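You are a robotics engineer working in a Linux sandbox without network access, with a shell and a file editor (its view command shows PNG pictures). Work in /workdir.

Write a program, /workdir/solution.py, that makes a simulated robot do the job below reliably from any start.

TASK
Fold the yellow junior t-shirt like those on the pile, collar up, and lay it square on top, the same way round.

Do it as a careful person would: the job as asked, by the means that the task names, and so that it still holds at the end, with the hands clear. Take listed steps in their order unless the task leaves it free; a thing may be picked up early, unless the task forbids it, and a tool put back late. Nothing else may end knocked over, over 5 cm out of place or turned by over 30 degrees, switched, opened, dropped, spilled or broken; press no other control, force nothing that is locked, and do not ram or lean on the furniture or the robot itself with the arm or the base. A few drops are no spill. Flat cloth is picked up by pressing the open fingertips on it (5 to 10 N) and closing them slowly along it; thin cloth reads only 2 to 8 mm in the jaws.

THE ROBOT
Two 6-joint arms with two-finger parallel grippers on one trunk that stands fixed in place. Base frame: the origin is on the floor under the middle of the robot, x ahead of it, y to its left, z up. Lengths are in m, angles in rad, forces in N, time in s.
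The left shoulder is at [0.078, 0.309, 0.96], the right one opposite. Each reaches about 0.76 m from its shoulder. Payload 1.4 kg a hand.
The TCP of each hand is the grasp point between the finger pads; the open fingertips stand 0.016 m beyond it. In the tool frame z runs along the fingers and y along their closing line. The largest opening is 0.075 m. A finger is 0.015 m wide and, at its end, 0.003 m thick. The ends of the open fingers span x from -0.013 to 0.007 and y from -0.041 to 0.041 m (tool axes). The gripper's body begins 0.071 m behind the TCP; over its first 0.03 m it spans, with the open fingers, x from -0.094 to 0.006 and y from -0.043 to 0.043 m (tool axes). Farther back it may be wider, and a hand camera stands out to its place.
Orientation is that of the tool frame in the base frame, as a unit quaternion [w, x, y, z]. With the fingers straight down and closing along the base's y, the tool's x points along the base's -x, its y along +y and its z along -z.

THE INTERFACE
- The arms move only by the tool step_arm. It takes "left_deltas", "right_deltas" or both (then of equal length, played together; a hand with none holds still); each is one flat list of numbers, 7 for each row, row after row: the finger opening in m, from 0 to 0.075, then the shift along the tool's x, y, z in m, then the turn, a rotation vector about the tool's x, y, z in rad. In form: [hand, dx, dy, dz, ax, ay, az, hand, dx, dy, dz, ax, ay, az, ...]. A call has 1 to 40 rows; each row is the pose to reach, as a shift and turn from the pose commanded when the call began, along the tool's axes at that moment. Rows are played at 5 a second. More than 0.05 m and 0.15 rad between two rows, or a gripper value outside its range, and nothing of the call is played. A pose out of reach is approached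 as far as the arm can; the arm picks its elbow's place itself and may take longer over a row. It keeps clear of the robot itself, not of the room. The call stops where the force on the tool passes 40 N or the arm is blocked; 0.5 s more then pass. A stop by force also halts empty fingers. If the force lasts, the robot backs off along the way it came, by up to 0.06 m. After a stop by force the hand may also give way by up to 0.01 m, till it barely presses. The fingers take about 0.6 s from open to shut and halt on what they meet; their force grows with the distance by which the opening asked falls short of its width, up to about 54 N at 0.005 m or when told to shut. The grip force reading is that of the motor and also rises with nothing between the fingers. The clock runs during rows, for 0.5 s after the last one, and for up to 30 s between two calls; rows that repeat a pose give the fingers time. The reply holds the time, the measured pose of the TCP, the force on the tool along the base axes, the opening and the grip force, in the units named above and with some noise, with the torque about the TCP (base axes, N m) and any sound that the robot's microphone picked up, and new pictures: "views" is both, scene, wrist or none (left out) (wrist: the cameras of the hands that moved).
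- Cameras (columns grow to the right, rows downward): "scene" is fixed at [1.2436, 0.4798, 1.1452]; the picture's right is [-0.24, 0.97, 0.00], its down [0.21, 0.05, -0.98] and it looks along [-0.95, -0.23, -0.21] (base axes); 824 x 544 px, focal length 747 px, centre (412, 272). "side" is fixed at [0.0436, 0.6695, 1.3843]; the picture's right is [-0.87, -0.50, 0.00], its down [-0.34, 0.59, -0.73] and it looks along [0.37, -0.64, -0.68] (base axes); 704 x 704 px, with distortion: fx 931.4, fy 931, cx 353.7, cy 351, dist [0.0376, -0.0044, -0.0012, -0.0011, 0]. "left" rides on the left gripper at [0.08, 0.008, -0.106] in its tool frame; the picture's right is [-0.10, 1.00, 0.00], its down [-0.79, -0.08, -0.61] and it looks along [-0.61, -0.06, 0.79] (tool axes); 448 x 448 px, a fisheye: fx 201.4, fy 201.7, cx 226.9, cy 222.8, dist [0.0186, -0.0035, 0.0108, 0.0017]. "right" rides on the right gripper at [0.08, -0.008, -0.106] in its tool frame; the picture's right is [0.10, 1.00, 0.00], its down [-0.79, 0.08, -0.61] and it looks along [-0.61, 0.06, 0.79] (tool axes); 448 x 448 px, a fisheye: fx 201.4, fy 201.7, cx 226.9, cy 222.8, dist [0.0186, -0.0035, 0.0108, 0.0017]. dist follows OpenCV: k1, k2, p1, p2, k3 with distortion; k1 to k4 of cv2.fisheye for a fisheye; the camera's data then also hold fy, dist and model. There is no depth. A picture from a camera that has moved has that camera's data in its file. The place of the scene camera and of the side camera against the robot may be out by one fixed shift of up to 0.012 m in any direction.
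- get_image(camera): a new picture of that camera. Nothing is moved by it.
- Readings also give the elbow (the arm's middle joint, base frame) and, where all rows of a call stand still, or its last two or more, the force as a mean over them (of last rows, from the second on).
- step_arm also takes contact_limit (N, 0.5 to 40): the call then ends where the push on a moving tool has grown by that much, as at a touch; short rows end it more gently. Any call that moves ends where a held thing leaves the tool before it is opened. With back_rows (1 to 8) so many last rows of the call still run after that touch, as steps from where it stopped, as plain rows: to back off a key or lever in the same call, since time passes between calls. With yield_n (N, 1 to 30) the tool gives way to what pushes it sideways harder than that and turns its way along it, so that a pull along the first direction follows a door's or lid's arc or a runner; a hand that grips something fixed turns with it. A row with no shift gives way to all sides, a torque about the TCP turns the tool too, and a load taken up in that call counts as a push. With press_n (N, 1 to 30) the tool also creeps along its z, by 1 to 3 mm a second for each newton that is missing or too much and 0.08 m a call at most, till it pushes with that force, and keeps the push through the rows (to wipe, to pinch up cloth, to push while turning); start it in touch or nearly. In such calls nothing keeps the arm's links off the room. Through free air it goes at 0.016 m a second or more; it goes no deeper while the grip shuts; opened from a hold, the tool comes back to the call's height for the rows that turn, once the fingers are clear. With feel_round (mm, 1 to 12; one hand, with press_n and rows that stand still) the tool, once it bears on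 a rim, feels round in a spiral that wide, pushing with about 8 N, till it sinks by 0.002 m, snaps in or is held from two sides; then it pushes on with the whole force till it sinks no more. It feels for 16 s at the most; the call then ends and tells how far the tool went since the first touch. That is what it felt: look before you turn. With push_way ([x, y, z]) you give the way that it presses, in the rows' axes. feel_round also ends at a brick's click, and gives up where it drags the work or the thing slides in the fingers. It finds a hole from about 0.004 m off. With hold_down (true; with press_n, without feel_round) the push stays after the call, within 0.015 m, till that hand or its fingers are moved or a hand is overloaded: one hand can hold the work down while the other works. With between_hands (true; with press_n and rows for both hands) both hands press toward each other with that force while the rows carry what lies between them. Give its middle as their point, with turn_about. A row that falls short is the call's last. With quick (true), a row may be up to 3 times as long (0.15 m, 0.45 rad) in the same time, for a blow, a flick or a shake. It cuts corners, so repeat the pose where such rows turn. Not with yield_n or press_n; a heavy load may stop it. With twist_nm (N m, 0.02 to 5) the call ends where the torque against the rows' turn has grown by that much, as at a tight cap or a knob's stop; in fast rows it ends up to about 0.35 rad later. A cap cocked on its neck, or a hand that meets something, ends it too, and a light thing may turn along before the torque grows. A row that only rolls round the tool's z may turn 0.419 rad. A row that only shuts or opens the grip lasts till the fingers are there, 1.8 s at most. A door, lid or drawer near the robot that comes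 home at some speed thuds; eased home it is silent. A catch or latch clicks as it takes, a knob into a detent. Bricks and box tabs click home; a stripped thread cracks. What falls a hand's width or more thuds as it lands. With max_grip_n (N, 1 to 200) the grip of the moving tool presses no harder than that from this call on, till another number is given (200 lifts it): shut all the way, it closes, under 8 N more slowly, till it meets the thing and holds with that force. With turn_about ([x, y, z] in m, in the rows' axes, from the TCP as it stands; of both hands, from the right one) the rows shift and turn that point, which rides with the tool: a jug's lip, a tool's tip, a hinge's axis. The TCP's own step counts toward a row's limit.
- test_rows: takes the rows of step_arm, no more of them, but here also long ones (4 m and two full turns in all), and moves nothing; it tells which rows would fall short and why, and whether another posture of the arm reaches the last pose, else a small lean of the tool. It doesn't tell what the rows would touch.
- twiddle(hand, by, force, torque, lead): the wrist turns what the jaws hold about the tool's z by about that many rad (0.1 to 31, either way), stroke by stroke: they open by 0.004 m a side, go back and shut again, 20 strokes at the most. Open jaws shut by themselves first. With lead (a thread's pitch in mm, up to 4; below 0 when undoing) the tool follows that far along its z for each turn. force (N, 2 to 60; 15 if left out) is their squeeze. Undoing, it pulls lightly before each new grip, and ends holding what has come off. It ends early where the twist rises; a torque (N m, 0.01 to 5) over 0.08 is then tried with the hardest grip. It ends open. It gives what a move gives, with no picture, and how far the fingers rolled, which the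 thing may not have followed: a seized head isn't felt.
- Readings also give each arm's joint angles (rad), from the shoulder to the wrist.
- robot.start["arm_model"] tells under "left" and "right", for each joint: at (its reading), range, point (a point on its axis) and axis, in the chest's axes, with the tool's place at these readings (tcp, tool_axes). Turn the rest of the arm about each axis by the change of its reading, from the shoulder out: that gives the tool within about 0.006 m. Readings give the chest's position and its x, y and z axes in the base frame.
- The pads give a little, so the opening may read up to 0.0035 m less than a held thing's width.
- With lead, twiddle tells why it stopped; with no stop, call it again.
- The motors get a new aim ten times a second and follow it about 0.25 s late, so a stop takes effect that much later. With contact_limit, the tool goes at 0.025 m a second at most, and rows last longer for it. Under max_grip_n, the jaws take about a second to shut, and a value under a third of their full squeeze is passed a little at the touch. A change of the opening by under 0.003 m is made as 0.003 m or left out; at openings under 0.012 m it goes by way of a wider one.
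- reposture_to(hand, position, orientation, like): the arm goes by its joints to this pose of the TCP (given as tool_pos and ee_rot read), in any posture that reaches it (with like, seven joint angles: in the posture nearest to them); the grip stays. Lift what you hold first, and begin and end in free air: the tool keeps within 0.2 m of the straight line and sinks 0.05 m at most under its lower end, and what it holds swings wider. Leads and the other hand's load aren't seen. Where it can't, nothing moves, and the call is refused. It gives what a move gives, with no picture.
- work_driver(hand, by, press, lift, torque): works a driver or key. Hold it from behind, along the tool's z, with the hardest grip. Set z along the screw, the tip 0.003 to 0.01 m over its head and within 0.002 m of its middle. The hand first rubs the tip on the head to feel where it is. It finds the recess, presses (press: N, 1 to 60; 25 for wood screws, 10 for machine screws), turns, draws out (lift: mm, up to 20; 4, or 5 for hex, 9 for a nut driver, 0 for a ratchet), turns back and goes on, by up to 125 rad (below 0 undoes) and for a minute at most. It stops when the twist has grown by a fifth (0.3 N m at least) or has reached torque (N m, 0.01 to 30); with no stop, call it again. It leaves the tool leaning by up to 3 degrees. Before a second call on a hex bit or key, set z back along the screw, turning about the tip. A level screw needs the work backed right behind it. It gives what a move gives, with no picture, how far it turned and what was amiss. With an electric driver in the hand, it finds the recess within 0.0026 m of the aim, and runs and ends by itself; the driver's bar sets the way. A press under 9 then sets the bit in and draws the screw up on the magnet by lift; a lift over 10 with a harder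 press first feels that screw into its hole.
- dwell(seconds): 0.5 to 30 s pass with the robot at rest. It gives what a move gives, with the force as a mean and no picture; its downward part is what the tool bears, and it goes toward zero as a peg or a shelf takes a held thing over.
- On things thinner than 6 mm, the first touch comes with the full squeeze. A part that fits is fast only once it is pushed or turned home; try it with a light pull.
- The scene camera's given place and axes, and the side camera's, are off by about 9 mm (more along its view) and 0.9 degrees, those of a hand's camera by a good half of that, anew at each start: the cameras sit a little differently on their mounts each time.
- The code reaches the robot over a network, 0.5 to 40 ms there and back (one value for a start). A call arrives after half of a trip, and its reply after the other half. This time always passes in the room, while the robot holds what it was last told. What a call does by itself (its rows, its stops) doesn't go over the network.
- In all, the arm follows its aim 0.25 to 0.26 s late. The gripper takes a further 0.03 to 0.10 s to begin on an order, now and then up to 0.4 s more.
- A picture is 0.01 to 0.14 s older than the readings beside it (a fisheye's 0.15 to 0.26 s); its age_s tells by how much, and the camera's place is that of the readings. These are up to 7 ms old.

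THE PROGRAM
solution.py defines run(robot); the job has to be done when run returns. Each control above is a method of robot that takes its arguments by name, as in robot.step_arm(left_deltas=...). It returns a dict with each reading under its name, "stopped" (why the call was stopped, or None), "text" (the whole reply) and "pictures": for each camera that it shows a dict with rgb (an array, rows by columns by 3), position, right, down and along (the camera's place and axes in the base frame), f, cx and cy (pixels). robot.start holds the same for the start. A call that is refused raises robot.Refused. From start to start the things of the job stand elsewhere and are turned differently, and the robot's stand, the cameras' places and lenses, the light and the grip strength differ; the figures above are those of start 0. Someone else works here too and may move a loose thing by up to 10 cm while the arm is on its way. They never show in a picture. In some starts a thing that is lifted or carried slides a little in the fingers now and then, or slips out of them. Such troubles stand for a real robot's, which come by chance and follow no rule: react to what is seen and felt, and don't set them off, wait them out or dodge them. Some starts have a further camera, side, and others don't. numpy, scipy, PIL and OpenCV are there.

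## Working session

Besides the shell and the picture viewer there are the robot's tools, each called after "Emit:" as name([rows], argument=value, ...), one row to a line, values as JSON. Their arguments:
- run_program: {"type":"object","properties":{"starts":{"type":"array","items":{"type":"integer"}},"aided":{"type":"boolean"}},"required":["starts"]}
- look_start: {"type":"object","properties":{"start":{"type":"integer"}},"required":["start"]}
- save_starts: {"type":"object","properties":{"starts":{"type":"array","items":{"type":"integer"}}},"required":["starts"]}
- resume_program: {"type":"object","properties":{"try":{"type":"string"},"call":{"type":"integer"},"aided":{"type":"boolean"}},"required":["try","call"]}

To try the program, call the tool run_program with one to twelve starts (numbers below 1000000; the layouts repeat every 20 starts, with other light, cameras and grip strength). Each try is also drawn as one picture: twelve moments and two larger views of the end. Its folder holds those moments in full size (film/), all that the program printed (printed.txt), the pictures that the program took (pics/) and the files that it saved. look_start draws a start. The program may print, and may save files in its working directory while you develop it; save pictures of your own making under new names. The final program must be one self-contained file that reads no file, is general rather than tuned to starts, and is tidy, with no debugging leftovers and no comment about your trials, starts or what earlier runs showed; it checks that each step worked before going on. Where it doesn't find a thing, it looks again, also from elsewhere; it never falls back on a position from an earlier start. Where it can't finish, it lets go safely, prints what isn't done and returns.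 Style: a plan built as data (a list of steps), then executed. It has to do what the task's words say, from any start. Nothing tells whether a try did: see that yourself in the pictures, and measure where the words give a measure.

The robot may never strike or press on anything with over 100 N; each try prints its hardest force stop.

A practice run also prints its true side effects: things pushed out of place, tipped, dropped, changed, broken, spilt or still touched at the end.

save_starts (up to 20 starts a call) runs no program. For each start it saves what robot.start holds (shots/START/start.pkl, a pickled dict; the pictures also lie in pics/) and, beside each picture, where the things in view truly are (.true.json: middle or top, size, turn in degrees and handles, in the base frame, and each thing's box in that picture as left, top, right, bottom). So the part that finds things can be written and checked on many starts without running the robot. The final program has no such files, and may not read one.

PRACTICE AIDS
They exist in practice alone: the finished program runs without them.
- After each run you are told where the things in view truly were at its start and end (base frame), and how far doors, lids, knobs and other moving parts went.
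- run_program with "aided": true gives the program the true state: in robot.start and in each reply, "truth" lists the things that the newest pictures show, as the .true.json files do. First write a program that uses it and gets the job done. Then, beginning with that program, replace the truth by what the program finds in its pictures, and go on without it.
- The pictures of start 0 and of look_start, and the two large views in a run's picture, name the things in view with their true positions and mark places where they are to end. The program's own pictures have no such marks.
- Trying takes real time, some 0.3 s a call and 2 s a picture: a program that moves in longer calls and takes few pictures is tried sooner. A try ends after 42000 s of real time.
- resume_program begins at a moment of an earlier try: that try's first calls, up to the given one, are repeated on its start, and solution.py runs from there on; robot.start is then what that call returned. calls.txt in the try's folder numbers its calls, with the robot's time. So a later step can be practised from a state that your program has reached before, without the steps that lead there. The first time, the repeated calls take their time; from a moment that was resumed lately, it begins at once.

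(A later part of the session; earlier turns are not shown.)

View /workdir/v/s.png

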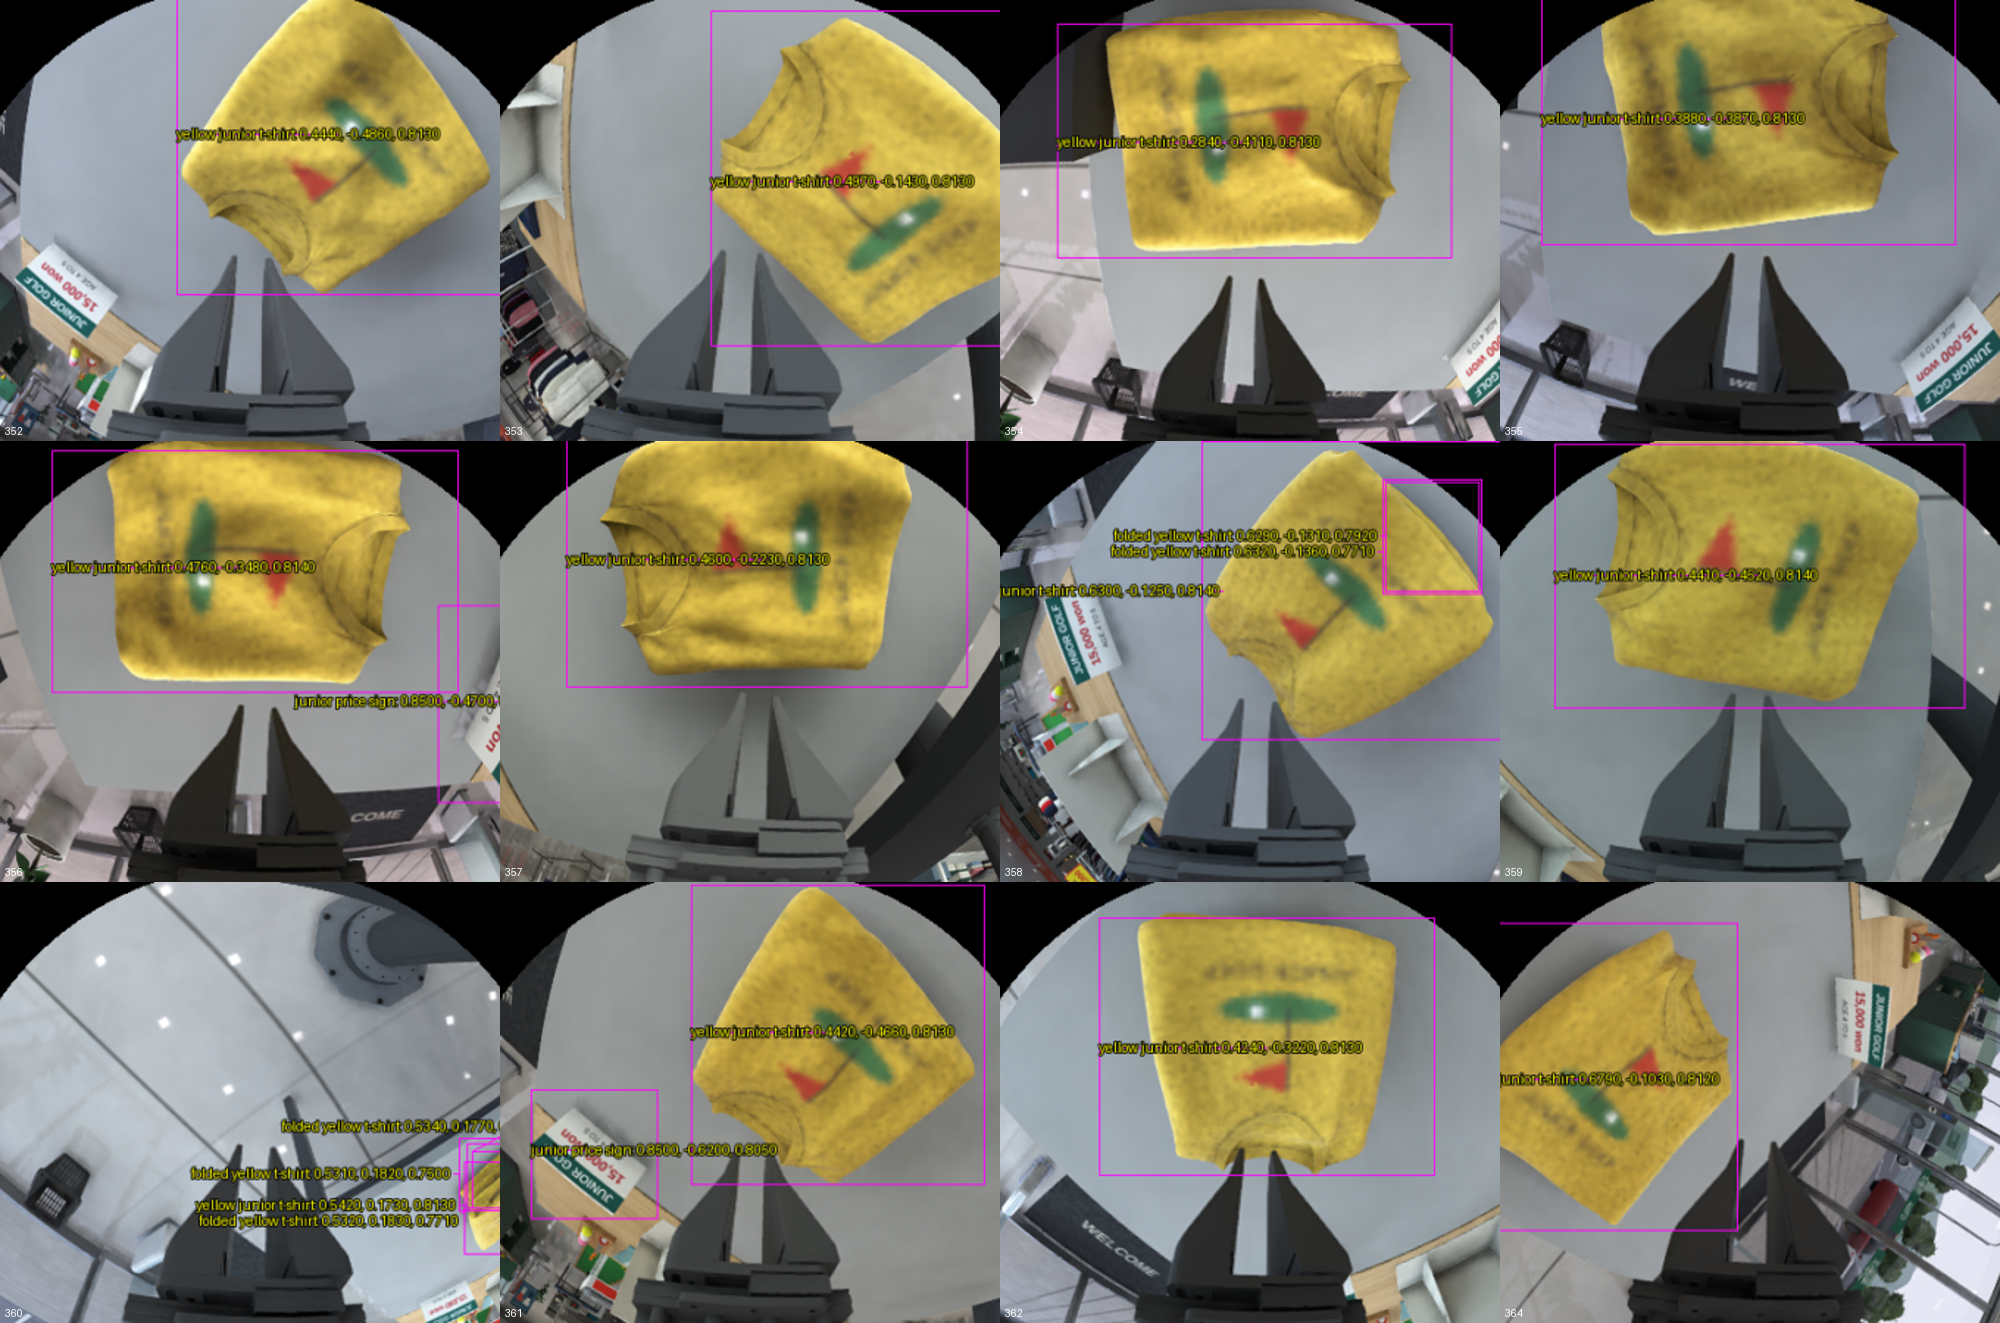

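View /workdir/runs/127_start360/film.png

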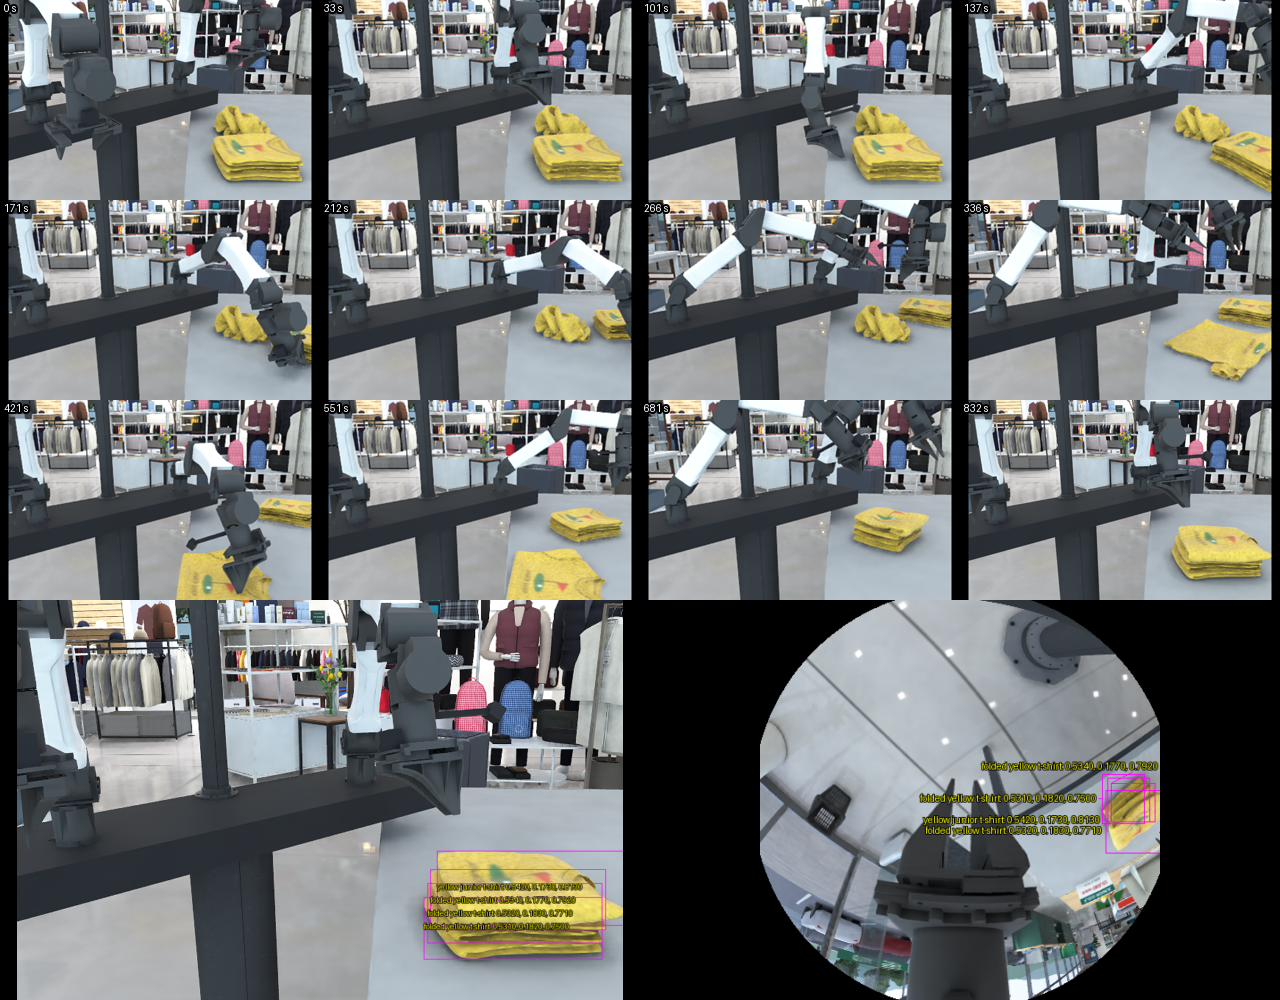

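```bash
cd /workdir; wc -l src/*.py; cat src/g_job.py src/h_plan.py
```

```text
  104 src/a_head.py
  460 src/b_arm.py
  247 src/c_view.py
  231 src/d_find.py
  181 src/e_push.py
  153 src/f_site.py
  407 src/g_job.py
   50 src/h_plan.py
 1833 total
# ---------------------------------------------------------------- the job

# Where the right hand looks round at first (the left mirrors it): fingertip, yaw, tilt, way of the tilt.
SURVEY = [((0.42, -0.14, 0.97), 0, 0, 0), ((0.50, -0.26, 0.98), 95, 15, 0), ((0.56, -0.24, 1.08), 15, 50, 15),
          ((0.60, -0.20, 0.95), -60, 35, 10), ((0.33, -0.20, 0.93), 50, 20, 100), ((0.42, -0.36, 0.97), -105, 0, 0),
          ((0.42, -0.42, 0.99), -15, 20, -105)]


# How cloth is pinched (lean of the fingers, their opening) and drawn taut (step in width, pull on the hands).
Hold = namedtuple("Hold", "lean jaws stride tension")
SLEEVES, HEM, SIDES = Hold(36, 0.05, 0.05, 0.028), Hold(10, 0.035, 0.03, 0.02), Hold(10, 0.032, 0.02, 0.018)
ANY_CLOTH, TWO_LAYERS, FOUR_LAYERS = 0.0009, 0.003, 0.005  # the least that the shut jaws read
ONE_EDGE = 0.0055  # and the most
STEEP, REACH = 0.62, 0.68  # how far from an arm's base its fingers still point steeply down, and still pinch cloth
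PRESS = 8.0  # the fingertips' force when they drag the pile
HEAP = 0.05  # a shirt that covers less area than this lies in a heap


def grips(left, right, hold):
    """The hands' poses to pinch the cloth at two spots."""
    return abreast(at((left + right) / 2, TABLE), bearing(left - right) - np.pi / 2, length(left - right), rad(hold.lean))


class Job:
    log = hook = staticmethod(lambda *a: None)  # DEV

    def __init__(self, robot):
        self.motion = Motion(robot)
        self.arms = self.motion.arms
        self.lenses = {hand: Lens(robot.start["pictures"][hand], self.arms[hand].pose(self.motion.reading(hand)))
                       for hand in HANDS}
        self.calibration = Calibration(self.arms)
        self.table = self.shirt = None  # outlines
        self.middle, self.heading = None, 0.0  # where the loose shirt lies
        self.pile = self.home = None  # where the pile is, and where it belongs
        self.half_site = self.pile_site = None  # where the shirt is folded in half, and where it is laid on the pile
        self.waiting_site = None  # where the pile stands till then, if it is in the way
        self.way_back = None  # plans the pushes that take the pile home
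        self.top_print = None  # once the shirt is on the pile: the pile's place as seen from the shirt's
        self.failures = 0  # how often the present step has failed

    # ---- looking

    def photograph(self, joints, hands=None):
        """Go to these joints and take a picture with each of the hands."""
        self.motion.jaws.update(dict.fromkeys(joints, Lens.JAWS))
        self.motion.glide(joints, hold=2, views="wrist")
        readings = {hand: self.motion.reading(hand) for hand in HANDS}
        views = [View(hand, self.lenses[hand], self.motion.reply["pictures"][hand]["rgb"], readings, self.arms)
                 for hand in hands or joints]
        self.calibration.place(views)
        for view in views:
            self.calibration.add(view)
        return views

    def look(self, points, spots):
        """Look at points from above a spot for each hand; a hand with none keeps out of the way."""
        options = {hand: self.lenses[hand].vantages(self.arms[hand], points, spot) for hand, spot in spots.items()}
        return self.photograph(self.motion.pick({**self.motion.parking(), **options})[0], spots)

    def nearer_hand(self, point):
        return min(HANDS, key=lambda hand: length(point - self.arms[hand].base))

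    def tie(self, sights, z):
        for part in (1, 2):
            self.calibration.tie([sight.view for sight in sights], [sight[part] for sight in sights], z)
        self.calibration.fit()

    def look_everywhere(self):
        views = []
        for tip, yaw, tilt, toward in SURVEY:
            poses = {hand: Pose(np.array(tip) * [1, side, 1] + 0.03 * self.failures * UP,
                                downward(rad(side * yaw + 10 * self.failures), rad(tilt), rad(side * toward)))
                     for hand, side in zip(HANDS, (-1, 1))}
            views += self.photograph(self.motion.choose(poses)[0])
        self.calibration.fit()
        return views

    def survey(self):
        """Look all round: find the arms' errors, the pile, the table and the loose shirt."""
        views = self.look_everywhere()
        sights = agreeing(prints(views, PRINT_LEVEL, (0.4, 0), 1.0), PRINT_LEVEL)
        if not sights:
            raise Setback("the pile is not in sight")
        self.tie(sights, PRINT_LEVEL)
        self.pile = place_of(sights, PRINT_LEVEL)
        self.table = find_table(views, self.pile.middle)
        self.shirt = Shape(views, Plot(self.pile.middle, 0.7, 0.004), self.table, self.pile)
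        self.middle = self.shirt.middle
        self.find_pile(both=True)
        self.choose_sites()

    def choose_sites(self):
        self.way_back = Pusher(self.arms, self.table, self.pile, Pusher.LADEN)
        way_out = Pusher(self.arms, self.table, self.pile, Pusher.BARE, outward=True)
        self.half_site, self.pile_site = folding_sites(self.motion, self.table, way_out, self.way_back)
        self.waiting_site = waiting_site(self.motion, self.table, way_out, self.half_site, self.pile_site)
        self.log('   sites', self.half_site, self.pile_site, self.waiting_site)

    def look_round(self, reach):
        """Look at the loose shirt from four sides."""
        points = at(self.middle, TABLE) + np.vstack([reach * unit(np.arange(8) * np.pi / 4), np.zeros(3)])
        self.calibration.forget_shirts()
        views = []
        for way in rad([45, 135]):
            views += self.look(points, {"left": self.middle + 0.14 * unit(way), "right": self.middle - 0.14 * unit(way)})
        self.calibration.fit()
        return views

    def find_shirt(self, reach, z=None):
        """Find the loose shirt's outline; if its print shows on the level z, give the place that it tells."""
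        views = self.look_round(reach)
        sights = agreeing(prints(views, z, self.middle, 0.18), z) if z else []
        sights = [sight for sight in sights if length(at(sight.view.ground(sight.flag, z), 0) - self.pile.middle) > 0.12]
        if sights:
            self.tie(sights, z)
        try:
            self.shirt = Shape(views, Plot(self.middle, 0.4, 0.002), self.table, self.pile)
        except Setback:
            self.middle = Shape(self.look_everywhere(), Plot(self.middle, 0.8, 0.004), self.table, self.pile).middle
            raise
        self.middle = self.shirt.middle
        return self.shirt.squared(place_of(sights, z)) if sights else None

    # ---- the shirt

    def take(self, spots, jaws, least=ANY_CLOTH, most=np.inf):
        """Pinch the cloth at a spot for each hand; gives the poses taken."""
        spots, cost = self.motion.levelled(spots, Outline(pile_points(self.pile)))
        self.log('   take cost %.2f' % cost)
        if cost > 6:
            raise Setback("the hands cannot reach the shirt")
        self.motion.pinch(spots, jaws)
        self.log('   took', [self.motion.opening(hand) for hand in HANDS])
        openings = np.array([self.motion.opening(hand) for hand in spots])
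        if np.any(openings < least) or np.any(openings > most):
            self.hook('missed')
            self.motion.ease(spots)
            raise Setback("a hand got too little cloth or too much")
        return spots

    def carry(self, path, **options):
        """Move the cloth that the hands hold."""
        try:
            self.motion.carry(path, **options)
        except Setback as setback:
            raise Crumpled(setback) from setback
        if min(self.motion.opening(hand) for hand in path[0]) < ANY_CLOTH:
            raise Crumpled("the cloth slipped out of a hand")

    def drawn_near(self, left, right):
        """Two spots on the cloth; one that its own hand cannot reach, the other hand first draws nearer and outward."""
        spots = dict(zip(HANDS, (left, right)))
        for hand, (tip, frame) in grips(left, right, SLEEVES).items():
            base, helper = at(self.arms[hand].base, 0), other(hand)
            if length(spots[hand] - base) > REACH:
                outward = unit(bearing(spots[hand] - spots[helper]))
                spots[hand] = base + STEEP * unit(bearing(spots[hand] + 0.12 * outward - base))
                frame = self.take({helper: Pose(tip, frame)}, SLEEVES.jaws)[helper].frame
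                self.carry([{helper: Pose(point, frame)} for point in (tip + 0.025 * UP, at(spots[hand], TABLE + 0.015))])
                self.motion.let_go([helper])
                self.hook('drawn')
        return spots.values()

    def hang_and_lay(self, left, right, hold, laying, site):
        """Pinch the cloth at two spots, lift it, draw it taut by feel, and lay it down."""
        width = length(left - right)
        spots = self.take(grips(left, right, hold), hold.jaws, most=ONE_EDGE + 0.001 * self.failures)
        path = [{hand: Pose(tip + height * UP, frame) for hand, (tip, frame) in spots.items()} for height in (0.02, 0.14)]
        while width < 0.56:
            self.carry(path + waypoints(laying._replace(width=width), site)[:1])
            excess = self.motion.tension() - hold.tension
            self.log('   width %.3f tension %.3f' % (width, excess + hold.tension))
            if excess > -0.008:
                width -= np.clip(excess / 0.6, -0.02, 0.04)
                break
            path, width = [], width + hold.stride
        self.hook('hang')
        self.carry(waypoints(laying._replace(width=width), site))
        self.motion.let_go(HANDS)
        self.laid(laying, site)

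    def laid(self, laying, site):
        self.middle, self.heading = site.middle + np.mean(laying.distances) * unit(site.heading), site.heading

    def open_site(self):
        return spreading_site(self.motion, self.table, [self.pile], BY_SLEEVES)[0]

    def open_out(self):
        """Hang the shirt up by its sleeves, and lay it down with the hem toward the robot."""
        seen = self.find_shirt(0.12) if self.shirt.area < HEAP else self.find_shirt(0.2, TABLE + 0.008)
        self.hook('heap')
        inset, cuff = (0.011, 0.005, 0.017, 0.023)[self.failures], self.shirt.cuff()
        if self.shirt.covers(Place(self.middle, self.heading), -0.13, 0.13, 0.12) > 0.995 or (seen and self.shirt.area > HEAP):
            ways = (seen.heading if seen else self.heading) + np.array([1.4, -1.4])
            spots = [self.shirt.outermost(way) - 2 * inset * unit(way) for way in ways]
        else:
            corner, along, inward = cuff or (self.shirt.farthest(self.middle), 0, 0)
            far = self.shirt.farthest(corner)
            way = (corner - far) / length(corner - far)
            spots = corner + (0.03 * along + 0.017 * inward if cuff else -inset * way), far + inset * way
        self.hang_and_lay(*self.drawn_near(*sorted(spots, key=bearing, reverse=True)), SLEEVES, BY_SLEEVES, self.open_site())

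    def spread(self):
        """Hang the shirt up by its hem, and lay it out flat with the collar away from the robot."""
        site, _ = spreading_site(self.motion, self.table, [self.pile, self.waiting_site or self.pile_site], BY_HEM)
        self.find_shirt(0.18)
        self.hook('hem')
        left, right = self.shirt.end(self.heading)
        if length(left - right) < 0.2:
            raise Crumpled("the hem does not lie open")
        across = (left - right) / length(left - right)
        inward, inset = np.cross(across, UP), 0.02 + 0.006 * self.failures
        self.hang_and_lay(left + inset * (inward - across), right + inset * (inward + across), HEM, BY_HEM, site)

    def find_print(self, reach, z):
        seen = self.find_shirt(reach, z)
        self.hook('print')
        if not seen:
            raise Crumpled("the print does not show")
        return seen

    def fold_in_half(self):
        """Lift the shirt by the line across its middle, and lay it down with the collar half on top."""
        middle, heading = seen = self.find_print(0.2, TABLE + 0.005)
        line = crosswise(Place(middle - 0.124 * unit(heading), heading))
        edges = np.array(self.shirt.span(line, 0.02))
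        self.log('   flat', seen, edges, self.shirt.covers(seen, -0.26, 0.055, 0.135), self.shirt.area)
        if self.shirt.covers(seen, -0.26, 0.055, 0.135) < 0.98 - 0.02 * self.failures or np.ptp(edges) > 0.37:
            raise Crumpled("the shirt does not lie flat")
        self.hang_and_lay(*(line.middle + edge * unit(line.heading) for edge in edges + [0.022, -0.022]),
                          SIDES, IN_HALF, clear_of(self.pile, IN_HALF, self.half_site))

    def draw_onto_table(self):
        """Where the fold had to be laid over the table's edge, press on the shirt and draw it on, collar first."""
        if not unborne(self.table, self.half_site):
            return
        for _ in range(3):
            middle, heading = seen = self.find_print(0.17, TABLE + 0.015)
            self.log('   unborne', seen, unborne(self.table, seen))
            if unborne(self.table, seen) < 0.004:
                return
            spot = Pose(at(middle + 0.035 * unit(heading), TABLE), downward(heading))
            spots, _ = self.motion.levelled({"left": spot}, Outline(pile_points(self.pile)))
            self.motion.drag("left", spots["left"], unit(heading), unborne(self.table, seen) + DRAWN_ON, 5.0, jaws=0.074)
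        raise Setback("the fold hangs over the table's edge")

    def fold_onto_pile(self):
        """Lift the shirt by one fold line, so that this side falls behind, and lay it on the pile over the other."""
        self.find_pile(both=True)
        seen = self.find_print(0.17, TABLE + 0.015)
        back, front = self.shirt.span(seen, 0.08)
        self.log('   half', seen, back, front, self.shirt.span(seen, 0.2), self.shirt.covers(seen, back + 0.012, 0.05, 0.135))
        if not 0.21 < np.ptp(self.shirt.span(seen, 0.2)) < 0.26 or self.shirt.covers(seen, back + 0.012, 0.05, 0.135) < 0.96:
            raise Crumpled("the shirt is not folded in half")
        left = unit(seen.heading + np.pi / 2)
        aside = np.mean(self.shirt.span(Place(seen.middle + (back + 0.03) * unit(seen.heading), bearing(left)), 0.008))
        seen = seen._replace(middle=seen.middle + np.clip(0.7 * aside + 0.003, -0.008, 0.008) * left)  # both flaps alike
        edge = self.shirt.span(Place(seen.middle + FOLD_LINE * left, seen.heading), 0.02)[0]
        grip = edge + 0.085 - 0.004 * self.failures
        self.log('   edge %.3f aside %.3f' % (edge, aside))
        held = Place(seen.middle + grip * unit(seen.heading), seen.heading)
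        goal = Place(self.pile.middle + (grip - (front + back) / 2 + 0.013) * unit(self.pile.heading), self.pile.heading)
        least = FOUR_LAYERS - 0.0004 * self.failures, TWO_LAYERS  # by the fold, the outer layers hold the inner ones
        fingers = self.take(side_grip(held), 0.074, least)["right"].frame[:, 2]
        path = way_onto_pile(self.motion, crosswise(goal), np.degrees(np.arcsin(fingers @ unit(seen.heading))))
        self.carry(waypoints(BY_SIDE, crosswise(held)) + path[:1])
        self.hook('hang')
        self.carry(path[1:], speed=0.11, exact=True)
        self.motion.let_go(HANDS, 0.025)
        self.middle, self.top_print = self.pile.middle, (np.zeros(3), 0.0)

    def inspect(self):
        """Look how the folded shirt lies on the pile; gives the spots where it stands up."""
        z, views = PILE_TOP + 0.025, self.look_round(0.15)
        sights = agreeing(prints(views, z, self.middle, 0.1), z)
        self.hook('laid')
        if not sights:
            raise Setback("the print does not show")
        seen = place_of(sights, z)
        self.top_print = (self.pile.middle - seen.middle) @ turn(2, seen.heading), wrap(self.pile.heading - seen.heading)
        self.log('   top print', self.top_print)
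        return bulges(views, self.pile)

    def pat_down(self):
        """Pat the folded shirt till it lies even."""
        for _ in range(2):
            spots = self.inspect()
            self.log('   bulges', [np.round((spot - self.pile.middle) @ turn(2, self.pile.heading) * 1000)[:2] for spot in spots])
            if not spots:
                return
            for spot in spots[:5]:
                self.motion.pat(at(spot, PILE_TOP + 0.004), Outline(pile_points(self.pile)))
        self.inspect()

    def free_hands(self):
        """Lay down what the hands still hold, let go and rise. One hand alone draws the cloth out across the robot's front."""
        shut = [hand for hand in HANDS if self.motion.jaws[hand] == 0]
        holding = [hand for hand in shut if self.motion.opening(hand) >= ANY_CLOTH]
        if any(self.motion.height(hand) > TABLE + 0.11 for hand in holding):
            site, width = self.open_site(), length(self.motion.pose("left").tip - self.motion.pose("right").tip)
            self.motion.rise(HANDS)
            if len(holding) == 1:
                way, width = site.heading + (np.pi / 2 if "left" in holding else -np.pi / 2), 0
                site = Place(site.middle + 0.1 * unit(site.heading) - 0.08 * unit(way), way)
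                self.motion.glide({other(holding[0]): self.arms[other(holding[0])].parked})
            path = waypoints(BY_SLEEVES._replace(width=width), site)
            self.motion.carry([{hand: poses[hand] for hand in holding} for poses in path])
            self.laid(BY_SLEEVES, site)
        if shut:
            self.motion.let_go(shut)
        self.motion.rise(HANDS)

    # ---- the pile

    def find_pile(self, both=False):
        """Look where the pile has got to, from further sides if need be."""
        z = PRINT_LEVEL if self.top_print is None else PILE_TOP + 0.02
        middle, hand = self.pile.middle, self.nearer_hand(self.pile.middle)
        points = rectangle(self.pile, -0.09, 0.04, 0.07) + z * UP
        self.calibration.forget_shirts()
        for aside in ([0, 0, 0], [0.1, -0.08, 0], [-0.1, -0.08, 0], [0, 0.12, 0]):
            views = self.look(points, {hand: middle + aside})
            if both:
                views += self.look(points, {other(hand): middle + aside})
            sights = agreeing(prints(views, z, middle, 0.18), z)
            if sights:
                if len(sights) > 1 and self.top_print is None:
                    self.tie(sights, z)
                seen = place_of(sights, z)
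                offset, swing = self.top_print or (np.zeros(3), 0)
                self.pile = Place(seen.middle + turn(2, seen.heading) @ offset, seen.heading + swing)
                return
        raise Setback("the pile is not in sight")

    def push_pile(self, pusher):
        """Push the pile, stroke by stroke, till no stroke takes it nearer to its goal."""
        for _ in range(20):
            best = pusher.next_stroke(self.pile)
            if not best:
                break
            stroke, hand, path = best
            pusher.failed.append(contact(self.pile, stroke)[0])
            self.motion.push(hand, *path)
            pusher.failed.pop()
            self.pile = pushed(self.pile, stroke)
            self.log('   stroke', hand, stroke, self.pile)
            self.find_pile()
            self.hook('pushed')

    def check_pile(self, goal, tolerance):
        away, askew = misplacement(self.pile, goal)
        if away > tolerance or askew > rad(25):
            raise Setback("the pile is not where it should be")

    def drag_pile(self, goal):
        """Press on the pile as near to its middle as steep fingers reach, and draw it a little way toward a point."""
        hand, top = self.nearer_hand(self.pile.middle), Outline(pile_points(self.pile))
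        outward, way = self.pile.middle - at(self.arms[hand].base, 0), unit(bearing(goal - self.pile.middle))
        point = at(self.pile.middle - max(0, 1 - STEEP / length(outward)) * outward, PILE_TOP)
        distances = np.arange(0.02, 0.07, 0.005)
        distances = distances[top.depth(point + np.outer(distances, way)) > 0.022]  # fingers that slip stay on the pile
        if len(distances):
            distance = min(distances[-1], length(goal - self.pile.middle))
            spots, _ = self.motion.levelled({hand: Pose(point, downward(bearing(outward)))}, top)
            self.log('    drag', hand, distance, np.degrees(np.arccos(-spots[hand].frame[2, 2])))
            self.motion.drag(hand, spots[hand], way, distance, PRESS)
            self.pile = self.pile._replace(middle=self.pile.middle + distance * way)
            self.find_pile()
            self.hook('pushed')

    def slide_pile(self, waiting):
        """Take the pile to where it waits, or to where the shirt is laid on it, unless it is there."""
        self.find_pile()
        if self.home is None:
            self.home = self.pile
            if misplacement(self.way_back.goal, self.home)[0] > 0.015:
                self.choose_sites()
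        site = waiting and self.waiting_site or self.pile_site
        away, askew = misplacement(self.pile, site)
        if away > 0.03 or askew > rad(15):
            self.find_shirt(0.2)
            berth = (0.03, 60) if self.shirt.area < HEAP else (0.01, 10)  # a brushed heap would hide its cuff
            pusher = Pusher(self.arms, self.table, site, Pusher.BARE, Obstacle(self.shirt.outline(), *berth))
            for reluctance in (Pusher.DRAGGING, 0.2):
                goal = pusher.drag_goal(self.pile, reluctance)
                for _ in range(6):
                    if length(goal - self.pile.middle) > 0.025:
                        self.drag_pile(goal)
                self.push_pile(pusher)
            self.check_pile(site, 0.045 + 0.015 * self.failures)

    def room_to_spread(self):
        if self.waiting_site:
            self.slide_pile(waiting=True)

    def room_to_fold(self):
        self.slide_pile(waiting=True)

    def fetch_pile(self):
        self.slide_pile(waiting=False)

    def return_pile(self):
        if self.home:
            self.find_pile()
            self.push_pile(self.way_back)
            self.check_pile(self.home, 0.04)
# ---------------------------------------------------------------- the plan

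Step = namedtuple("Step", "name action tries")
PLAN = [
    Step("find the pile and the loose shirt", Job.survey, 3),
    Step("make room to spread the shirt", Job.room_to_spread, 3),
    Step("open the shirt out", Job.open_out, 4),
    Step("spread the shirt flat", Job.spread, 4),
    Step("make room to fold it", Job.room_to_fold, 3),
    Step("fold the shirt in half", Job.fold_in_half, 4),
    Step("have all of it on the table", Job.draw_onto_table, 2),
    Step("have the pile where both hands reach it", Job.fetch_pile, 3),
    Step("fold its sides under and lay it on the pile", Job.fold_onto_pile, 4),
    Step("pat the folded shirt even", Job.pat_down, 2),
    Step("slide the pile back to its place", Job.return_pile, 3),
]
ANEW, TIDY_UP = 1, len(PLAN) - 1  # the steps to go on with when the shirt is crumpled, and when a step is given up


def run(robot):
    job = Job(robot)
    execute(job)  # DEV


def execute(job, number=0):  # DEV
    robot = job.motion.robot  # DEV
    failures, undone = dict.fromkeys(PLAN, 0), []
    number = 0
    while number < len(PLAN):
        step = PLAN[number]
        job.failures = failures[step]
        job.log('>>', step.action.__name__)
        try:
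            step.action(job)
            number += 1
        except (Setback, robot.Refused) as setback:
            print(f"Could not {step.name}: {setback}")
            job.log('>> SETBACK', repr(setback))
            job.hook('setback')
            failures[step] += 1
            if failures[step] == step.tries:
                undone += PLAN[number:max(TIDY_UP, number + 1)]
                number = max(TIDY_UP, number + 1)
            elif isinstance(setback, Crumpled):
                number = ANEW
            try:
                job.free_hands()
            except (Setback, robot.Refused) as trouble:
                print(f"Could not lay the shirt down: {trouble}")
    print("Not done: " + "; ".join(step.name for step in undone) if undone else "The shirt lies folded on the pile.")
```

```bash
cd /workdir; cat src/f_site.py
```

```text
# ---------------------------------------------------------------- where the shirt is laid

# A way of laying down what hangs from both hands, which stand abreast, from a place on that level. The room that it
# takes is given as half widths at distances ahead; the cloth needs the table from so far ahead, and is next taken so far ahead.
Laying = namedtuple("Laying", "width lean level path distances half_widths borne grip", defaults=[None] * 4)
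# A stop on its path. Distance ahead, height and the fingers' forward tilt are for both hands, or for the left and the right;
# swung is the share of a sideways swing of both hands that holds there.
Stop = namedtuple("Stop", "ahead height tilt aside swung", defaults=(0, 0, 0))

BY_SLEEVES = Laying(0.42, 10, TABLE, [(-0.04, 0.44), (-0.08, 0.34), (0.19, 0.07), (0.23, 0.035)],
                    (0, 0.3), (0.2, 0.2), -0.02, 0.02)
BY_HEM = Laying(0.31, 10, TABLE, [(0.25, 0.47), (0.4, 0.44), (0.38, 0.38), (0.03, 0.05), (0, 0.02)],
                (0, 0.4), (0.22, 0.22), 0.08, 0.19)
IN_HALF = Laying(0.28, 10, TABLE, [(0.12, 0.3), (0.175, 0.26), (0.145, 0.205), (0.1, 0.168), (0, 0.135, 10),
                                   (-0.085, 0.045, 20), (-0.11, 0.02, 22)], (-0.155, 0.05, 0.14), (0.18, 0.22, 0.11))
DRAWN_ON = 0.014  # how far from the table's edge a fold is drawn that was laid over it
BY_SIDE = Laying(0.16, (28, 23), TABLE, [(-0.09, 0.05), (-0.02, 0.2), (0.02, 0.39)])
ON_PILE = Laying(0.169, (28, 22), PILE_TOP, [
    (-0.05, 0.345, (45, 15), 0.005, 1), (-0.05, (0.275, 0.265), (45, 15), 0.005, 1), (-0.011, (0.225, 0.218), (50, 20), 0.005, 1),
    ((0.071, 0.081), (0.195, 0.192), (50, 40), 0.005, 1), ((0.133, 0.181), (0.166, 0.172), 50, 0.005, 1),
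    ((0.095, 0.12), 0.135, 50, 0.003, 1), ((0.037, 0.042), 0.1, 52, 0, 0.7), (-0.025, 0.07, 55, 0, 0.35), (-0.066, 0.035, 55)])


def waypoints(laying, place, swing=0):
    path = []
    for stop in (Stop(*entry) for entry in laying.path):
        lean = laying.lean + stop.swung * swing * np.array([1, -1])
        path.append({})
        for hand, ahead, height, tilt in zip(HANDS, *(np.broadcast_to(value, 2) for value in stop[:3])):
            middle = at(place.middle, laying.level) + turn(2, place.heading) @ [ahead, stop.aside, height]
            path[-1][hand] = abreast(middle, place.heading, laying.width, rad(lean), rad(tilt))[hand]
    return path


def crosswise(place):
    """The same place, facing the shirt's right side."""
    return Place(place.middle, place.heading - np.pi / 2)


def side_grip(place):
    """The hands on the left fold line of the shirt folded in half."""
    return abreast(at(place.middle + FOLD_LINE * unit(place.heading + np.pi / 2), TABLE), place.heading - np.pi / 2,
                   0.152, rad([28, 26]))


def way_onto_pile(motion, site, lean):
    """The folded end curls unless the right hand is swung well back from its lean at the pinch; reach may allow less."""
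    paths = [waypoints(ON_PILE, site, 40 - lean - less) for less in (0, 14, 28)]
    costs = [sum(motion.choose(path[k], straight=True)[1] for k in (0, 2, 4)) for path in paths]
    return paths[np.argmin(np.add(costs, [0, 1.4, 2.8]))]


def strain(motion, path, grip=None):
    """How hard it is for the arms to go along a path and to pinch with given poses."""
    costs = np.array([motion.choose(poses)[1] for poses in path])
    total = 0.04 * costs.sum() + np.maximum(0, costs - 3.2).sum() + costs[-1]
    if grip:
        joints, cost = motion.choose(grip, level=12)
        twists = [motion.arms[hand].pose(q).frame[:, 1] @ grip[hand].frame[:, 0] for hand, q in joints.items()]
        total += 2 * cost + 30 * np.square(twists).sum()
    return total


def places(xs, ys, headings):
    x, y, heading = combinations(xs, ys, rad(headings))
    return Place(np.column_stack([x, y, 0 * x]), heading)


def overlap(laying, site, pile, margin=0.02):
    """How far the room that a laying takes at a site reaches into the pile's; either may be many places."""
    ahead, aside, _ = np.moveaxis((pile_points(pile) - site.middle[..., None, :]) @ turn(2, site.heading), -1, 0)
    inside = np.min([ahead - laying.distances[0], laying.distances[-1] - ahead,
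                     np.interp(ahead, laying.distances, laying.half_widths) - abs(aside)], 0)
    return np.maximum(0, inside.max(-1) + margin)


def clear_of(pile, laying, site):
    """The site, moved ahead as far as the pile's true place calls for."""
    sites = Place(site.middle + np.outer(np.arange(0, 0.061, 0.01), unit(site.heading)), np.full(7, site.heading))
    return select(sites, overlap(laying, sites, pile).argmin())


def cheapest(choices, costs, further):
    """The choice whose cost, with its further cost, is the least, and that sum."""
    total, best = np.inf, 0
    for i in np.argsort(costs):
        if costs[i] < total:
            total, best = min((total, best), (costs[i] + further(select(choices, i)), i))
    return select(choices, best), total


def spreading_site(motion, table, piles, laying):
    """Where the shirt's near end is best laid, and the cost of that."""
    sites = places(np.arange(0.28, 0.56, 0.03), np.arange(-0.2, 0.33, 0.04), np.arange(-15, 61, 15))
    costs = 30 * np.maximum(0, -table.depth(rectangle(sites, laying.borne, laying.grip + 0.15, 0.19)).min(1))
    costs += sum(40 * overlap(laying, sites, pile) for pile in piles)
    costs += 3 * abs(sites.middle[:, 0] + laying.grip - 0.36) + 4 * (sites.middle[:, 1] - 0.08) ** 2 + 0.6 * sites.heading ** 2

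    def effort(site):
        path = waypoints(laying, site)
        return strain(motion, [path[1], path[-1]],
                      abreast(at(site.middle + laying.grip * unit(site.heading), TABLE), site.heading, 0.28, rad(10)))

    return cheapest(sites, costs, effort)


def unborne(table, site):
    """How far the shirt folded in half, but for its sides, lies out over the table's edge."""
    return np.maximum(0, -table.depth(rectangle(site, -0.118, 0, FOLD_LINE)).min(-1))


def folding_sites(motion, table, way_out, way_back):
    """Places for the shirt folded in half and for the pile beside it, where both arms work best."""
    halves = places(np.arange(0.41, 0.59, 0.025), np.arange(-0.08, 0.26, 0.02), [45, 55, 65, 75])
    overhang = np.maximum(0, -table.depth(rectangle(halves, -0.1, 0.2, 0.14)).min(1))
    shifts = unborne(table, halves) + DRAWN_ON * (unborne(table, halves) > 0)
    drawn = halves._replace(middle=halves.middle + shifts[:, None] * unit(halves.heading))
    half_costs = 30 * overhang + 60 * shifts + 7 * (halves.heading - rad(52)) ** 2
    half_costs[(overhang > 0.04) | (shifts > 0.05)] = np.inf
    for i in np.nonzero(np.isfinite(half_costs))[0]:
        site = select(halves, i)
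        path = waypoints(IN_HALF._replace(width=0.315), site)[:1] + [waypoints(IN_HALF, site)[k] for k in (1, -1)]
        half_costs[i] += strain(motion, path, side_grip(select(drawn, i)))
    piles = places([0.385, *np.arange(0.4, 0.62, 0.03)], np.arange(-0.36, 0.37, 0.02), [50, 60, 70, 80, 90, 100])
    pile_costs = (way_out.or_dragged(piles) + way_back.remaining(piles)) / 2 + 3 * (piles.middle[:, 1] > 0)
    pile_costs[table.depth(piles.middle) < 0.09] = np.inf
    pile_costs += [(half_costs + 80 * overlap(IN_HALF, drawn, pile)).min() for pile in map(Place._make, zip(*piles))]

    def effort(pile):
        middle, heading = crosswise(pile)
        path = waypoints(ON_PILE, Place(middle + turn(2, heading) @ [0.006, -0.016, 0], heading))  # with reach to spare
        return sum(motion.choose(path[k], straight=True)[1] for k in (0, 4, -1))

    pile, _ = cheapest(piles, pile_costs, effort)
    return select(halves, (half_costs + 80 * overlap(IN_HALF, drawn, pile)).argmin()), pile


def waiting_site(motion, table, way_out, half_site, pile_site):
    """Where the pile has to wait while the shirt is spread; None if it leaves room enough where it is."""
    def cramped(pile):
        return spreading_site(motion, table, [pile], BY_SLEEVES)[1] + spreading_site(motion, table, [pile, pile_site], BY_HEM)[1] > 5

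    if not cramped(way_out.goal):
        return None
    if not cramped(pile_site):
        return pile_site
    piles = places(np.arange(0.36, 0.7, 0.02), np.arange(-0.66, 0.67, 0.02), np.arange(-30, 181, 15))
    overshot = piles._replace(middle=piles.middle + 0.02 * unit(bearing(piles.middle)))
    costs = way_out.or_dragged(piles) + Pusher(motion.arms, table, pile_site, Pusher.BARE).remaining(overshot)
    costs += 40 * overlap(IN_HALF, half_site, piles)
    for laying in (BY_SLEEVES, BY_HEM):
        costs += 40 * overlap(laying, spreading_site(motion, table, [], laying)[0], piles, 0.05)
    return select(piles, costs.argmin())
```

```bash
cd /workdir; ls runs/124_start418; cat runs/124_start418/printed.txt | cut -c1-260 | tail -60; cat dev/t_lean.py; cat dev/t_side.py; cat dev/driver.py
```

```text
calls.txt
ck_hang2_91.9_0.319_0.020.pkl
ck_hang4_125.7_0.516_0.086.pkl
ck_hang6_341.1_0.336_0.194.pkl
ck_heap_69.2_0.342_0.074.pkl
ck_hem_110.0_0.511_0.125.pkl
ck_print_325.0_0.365_0.121.pkl
film.png
log.txt
printed.txt
solution.py
The shirt lies folded on the pile.
from devrun import *
import re
for run in sys.argv[1:]:
  for d in sorted(glob.glob(f'/workdir/runs/{int(run):03d}_start*')):
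    r=os.path.basename(d); T=open(d+'/log.txt').read()
    if 'CK laid' not in T: continue
    l=[x for x in T.split('\n') if x.startswith('   half')][-1]; x,y,hd=map(float,re.search(r'array\(\[\s*([-\d.]+)\s*,\s*([-\d.]+)\s*,.*?float64\(([-\d.e]+)',l).groups())
    edge=float(re.findall(r'edge ([-\d.]+) aside',T)[-1]); job,_=load(r,'print'); m=job.motion
    held=Place(np.array([x,y,0])+(edge+.085)*unit(hd),hd)
    sp,c=m.levelled(side_grip(held),Outline(pile_points(job.pile)))
    u=unit(hd); pin={h:u@sp[h].frame for h in HANDS}   # fold line in tool axes
    f=sorted(glob.glob(d+'/ck_hang*.pkl'),key=os.path.getmtime)[-1]; job=pickle.load(open(f,'rb'))[0]; m=job.motion
    P={h:m.arms[h].pose(m.reached(h)) for h in HANDS}; v=P['left'].tip-P['right'].tip; dz=v[2]; v/=length(v); hg={h:v@P[h].frame for h in HANDS}
    A=lambda w:(np.degrees(np.arctan2(abs(w[2]),abs(w[0]))),np.degrees(np.arcsin(w[1])))
    print(r,*['%s pinch %3.0f/%3.0f hang %3.0f/%3.0f out %3.0f'%(h[0],*A(pin[h]),*A(hg[h]),A(pin[h])[0]-A(hg[h])[0]) for h in HANDS],'dz %.0f'%(dz*1e3),sep='  ')
from devrun import *
import re
for run in sys.argv[1:]:
  for d in sorted(glob.glob(f'/workdir/runs/{int(run):03d}_start*')):
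    r=os.path.basename(d); T=open(d+'/log.txt').read()
    if 'CK laid' not in T: continue
    l=[x for x in T.split('\n') if x.startswith('   half')][-1]; x,y,hd=map(float,re.search(r'array\(\[\s*([-\d.]+)\s*,\s*([-\d.]+)\s*,.*?float64\(([-\d.e]+)',l).groups())
    edge=float(re.findall(r'edge ([-\d.]+) aside',T)[-1]); job,_=load(r,'print'); m=job.motion
    held=Place(np.array([x,y,0])+(edge+.085)*unit(hd),hd)
    sp,c=m.levelled(side_grip(held),Outline(pile_points(job.pile))); out=[]
    for k,h in enumerate(HANDS):
        F=turn(2,hd-np.pi/2).T@sp[h].frame; z=F[:,2]
        out.append('%s lean %3.0f tilt %3.0f ytilt %4.1f ytw %3.0f'%(h[0],np.degrees(np.arcsin(z[1]))*(2*k-1),np.degrees(np.arctan2(z[0],-z[2])),np.degrees(np.arcsin(F[2,1])),np.degrees(np.arcsin(F[1,1]))))
    print(r,' | '.join(out),'cost %.2f'%c,re.findall(r'took (.*)',T)[-1])
import sys; sys.path.insert(0,'/workdir/dev')
from devrun import *
def run(robot):
    job,_=start(robot); go(job)
```

```bash
cd /workdir; sed -n 215,345p src/b_arm.py; head -5 runs/127_start358/calls.txt | cut -c1-600
```

```text
    def aim_anew(self, hand):
        """Take up the aim from where the hand is, and tell the robot so."""
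        self.aim[hand] = self.reading(hand)
        position, orientation, like = (np.asarray(self.reply[f"{hand}_{name}"]).tolist()
                                       for name in ("tool_pos", "ee_rot", "joint angles"))
        with suppress(self.robot.Refused):
            self.reply = self.robot.reposture_to(hand=hand, position=position, orientation=orientation, like=like)

    def follow(self, paths, speed, hold=0, **options):
        """Play closely spaced joint paths at a steady pace."""
        pace = 1e-6
        for hand, q in paths.items():
            tip, frame = self.arms[hand].pose(q)
            shifts = np.linalg.norm(np.diff(tip - frame @ Arm.TIP, axis=0), axis=1)
            turns = np.linalg.norm(rotvec(frame[:-1], frame[1:]), axis=1)
            pace = np.maximum(pace, np.maximum(shifts / (speed / 5), turns / 0.13))
        clock = np.r_[0, np.cumsum(pace)]
        count = int(np.ceil(clock[-1]))
        times = np.arange(1, count + hold + 1) / count * clock[-1]
        self.play({hand: np.column_stack([np.interp(times, clock, joint) for joint in q.T])
                   for hand, q in paths.items()}, **options)

    def options(self, hand, pose, level, before=None, line=np.zeros(3)):
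        """Postures that lean away from a pose, with the cost of each; turning a line that the hand holds costs extra."""
        arm = self.arms[hand]
        heading = bearing(pose.tip - arm.base)
        leans = self.LEANS @ [unit(heading - np.pi / 2), unit(heading)]
        q, frame, freedom = arm.postures(pose.tip, spin(leans) @ pose.frame)
        if level:  # the leans lie too far apart to put both fingertips on one level
            slant = np.arctan(frame[:, 2, 1] / frame[:, 2, 2])
            q, frame, freedom = arm.postures(pose.tip, frame @ turn(0, -np.clip(slant, -0.08, 0.08)))
        lowest = pose.tip[2] + (frame[:, 2] @ Arm.CORNERS.T).min(-1)
        fault = 40 * np.maximum(0, 0.1 - freedom) + 150 * np.maximum(0, TABLE + 0.025 - lowest)
        cost = self.LEANS ** 2 @ [1, 1.5] + level * frame[:, 2, 1] ** 2 + length(frame @ (line @ pose.frame) - line) ** 2 + fault
        if before is not None:
            cost = cost + 0.3 * ((q - before) ** 2).sum(-1)
        return q, cost

    def parking(self):
        """The one posture of each hand that is out of the way."""
        return {hand: (arm.parked[None], np.zeros(1)) for hand, arm in self.arms.items()}

    def pick(self, options):
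        """The cheapest of the hands' postures that keep the arms apart, and their cost."""
        best = []
        for hand in HANDS:
            q, cost = options.get(hand, (self.aimed(hand)[None], np.zeros(1)))
            order = np.argsort(cost)[:60]
            best.append((q[order], cost[order]))
        for count in (1, 12, 60):
            left, right = (self.arms[hand].balls(q[:count]) for hand, (q, _) in zip(HANDS, best))
            tight = np.maximum(0, self.GAP - gap(left[:, None], right[None]))
            if not tight.all():
                break
        total = best[0][1][:count, None] + best[1][1][None, :count] + 150 * tight
        picks = np.unravel_index(total.argmin(), total.shape)
        return {hand: q[i] for hand, (q, _), i in zip(HANDS, best, picks) if hand in options}, total.min()

    def choose(self, poses, level=0.0, before=None, straight=False):
        """Joints as near to the poses as reach and room allow, and their cost; straight spares the line between the hands."""
        line = 1.5 * unit(bearing(poses["left"].tip - poses["right"].tip)) if straight else np.zeros(3)
        return self.pick({hand: self.options(hand, pose, level, before and before[hand], line)
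                          for hand, pose in poses.items()})

    def carry(self, waypoints, speed=0.15, exact=False, **options):
        """Move the fingertips along straight lines through waypoints, each a pose for each hand."""
        last = {hand: self.pose(hand) for hand in waypoints[0]}
        chosen = [{hand: self.aimed(hand) for hand in last}]
        for goal in waypoints:
            shifts = {hand: goal[hand].tip - last[hand].tip for hand in last}
            turns = {hand: rotvec(last[hand].frame, goal[hand].frame) for hand in last}
            count = int(max(length(shifts[hand]) / 0.03 + length(turns[hand]) / 0.25 for hand in last)) + 1
            for share in np.arange(1, count + 1) / count:
                poses = {hand: Pose(tip + share * shifts[hand], frame @ spin(share * turns[hand]))
                         for hand, (tip, frame) in last.items()}
                chosen.append(self.choose(poses, before=chosen[-1], straight=exact)[0])
            last = goal
        paths = {hand: np.array([q[hand] for q in chosen]) for hand in last}
        self.follow({hand: q + exact * self.arms[hand].trailing(q) for hand, q in paths.items()}, speed, **options)

    def sweep(self, hand, poses, forces, speed, steer=0.0):
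        """Move a fingertip exactly from pose to pose, making up for friction, for the forces it exerts,
        and for that share of its drift."""
        arm, start, before, drift = self.arms[hand], self.reached(hand), np.zeros(3), np.zeros(3)
        for tip, frame, force in zip(*poses, forces):
            end = arm.solve(tip - drift, frame)[0]
            q = arm.solve(np.linspace(arm.pose(start).tip, tip - drift, 9), arm.pose(np.linspace(start, end, 9)).frame)[0]
            aims = arm.pressing(q, np.linspace(before, force, 9)) + arm.trailing(q)
            self.follow({hand: np.vstack([self.aimed(hand), aims[1:]])}, speed)
            start, before, drift = end, force, np.clip(drift + steer * (self.tip(hand) - tip), -0.012, 0.012)
            self.trace.append((hand, self.tip(hand), tip))  # DEV

    def sink(self, hand):
        """Lower a hand in small steps till it stands on the table; gives the height read there."""
        for step in range(7):
            before, (tip, frame) = self.height(hand), self.pose(hand)
            self.play({hand: [self.arms[hand].solve(tip - 0.006 * UP, frame)[0]]})
            self.log('    sink %.4f' % (before - self.height(hand)))  # DEV
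            if step and before - self.height(hand) < 0.003 and before < TABLE + 0.02:
                break
        return self.height(hand)

    def push(self, hand, poses, forces):
        """Feel for the table, then go through these poses and forces, just clear of it."""
        self.jaws[hand] = 0.002
        self.hover({hand: select(poses, 0)})
        tip, frame = select(poses, [0, 0])
        self.sweep(hand, Pose(tip + np.outer([0.05, 0.013], UP), frame), np.zeros((2, 3)), 0.08)
        level = self.sink(hand) - tip[0, 2]
        self.log('    level %.4f' % level)  # DEV
        poses = Pose(poses.tip + (self.CLEAR + (level if -0.008 < level < 0.016 else 0)) * UP, poses.frame)
        self.trace.clear()  # DEV
        self.sweep(hand, poses, forces, 0.06, 0.7)
        self.report({hand: (poses, forces)})  # DEV
        self.rise([hand])

    def drag(self, hand, spot, way, distance, force, jaws=0.002):
        """Press the fingertips on what lies at a pose, and draw them along in short steps, ever harder till they move."""
        self.jaws[hand] = jaws
        self.hover({hand: spot})
        self.touch({hand: spot})
        arm, start, gone, pull = self.arms[hand], self.tip(hand), -0.01, 0.0
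        while gone < distance - 0.008 and pull < 17:
            aim = arm.pressing(arm.solve(start + (gone + 0.01) * way, spot.frame)[0], pull * way - force * UP)
            self.follow({hand: np.array([self.aimed(hand), aim])}, 0.08)
            before, gone = gone, (self.tip(hand) - start) @ way
            pull += gone - before < 0.006
        self.log('    dragged', pull, self.tip(hand) - start)  # DEV
        self.ease([hand])
        self.rise([hand])

1 2.0 s step_arm
2 5.7 s step_arm
3 9.2 s step_arm
4 12.6 s step_arm
5 16.7 s step_arm
```

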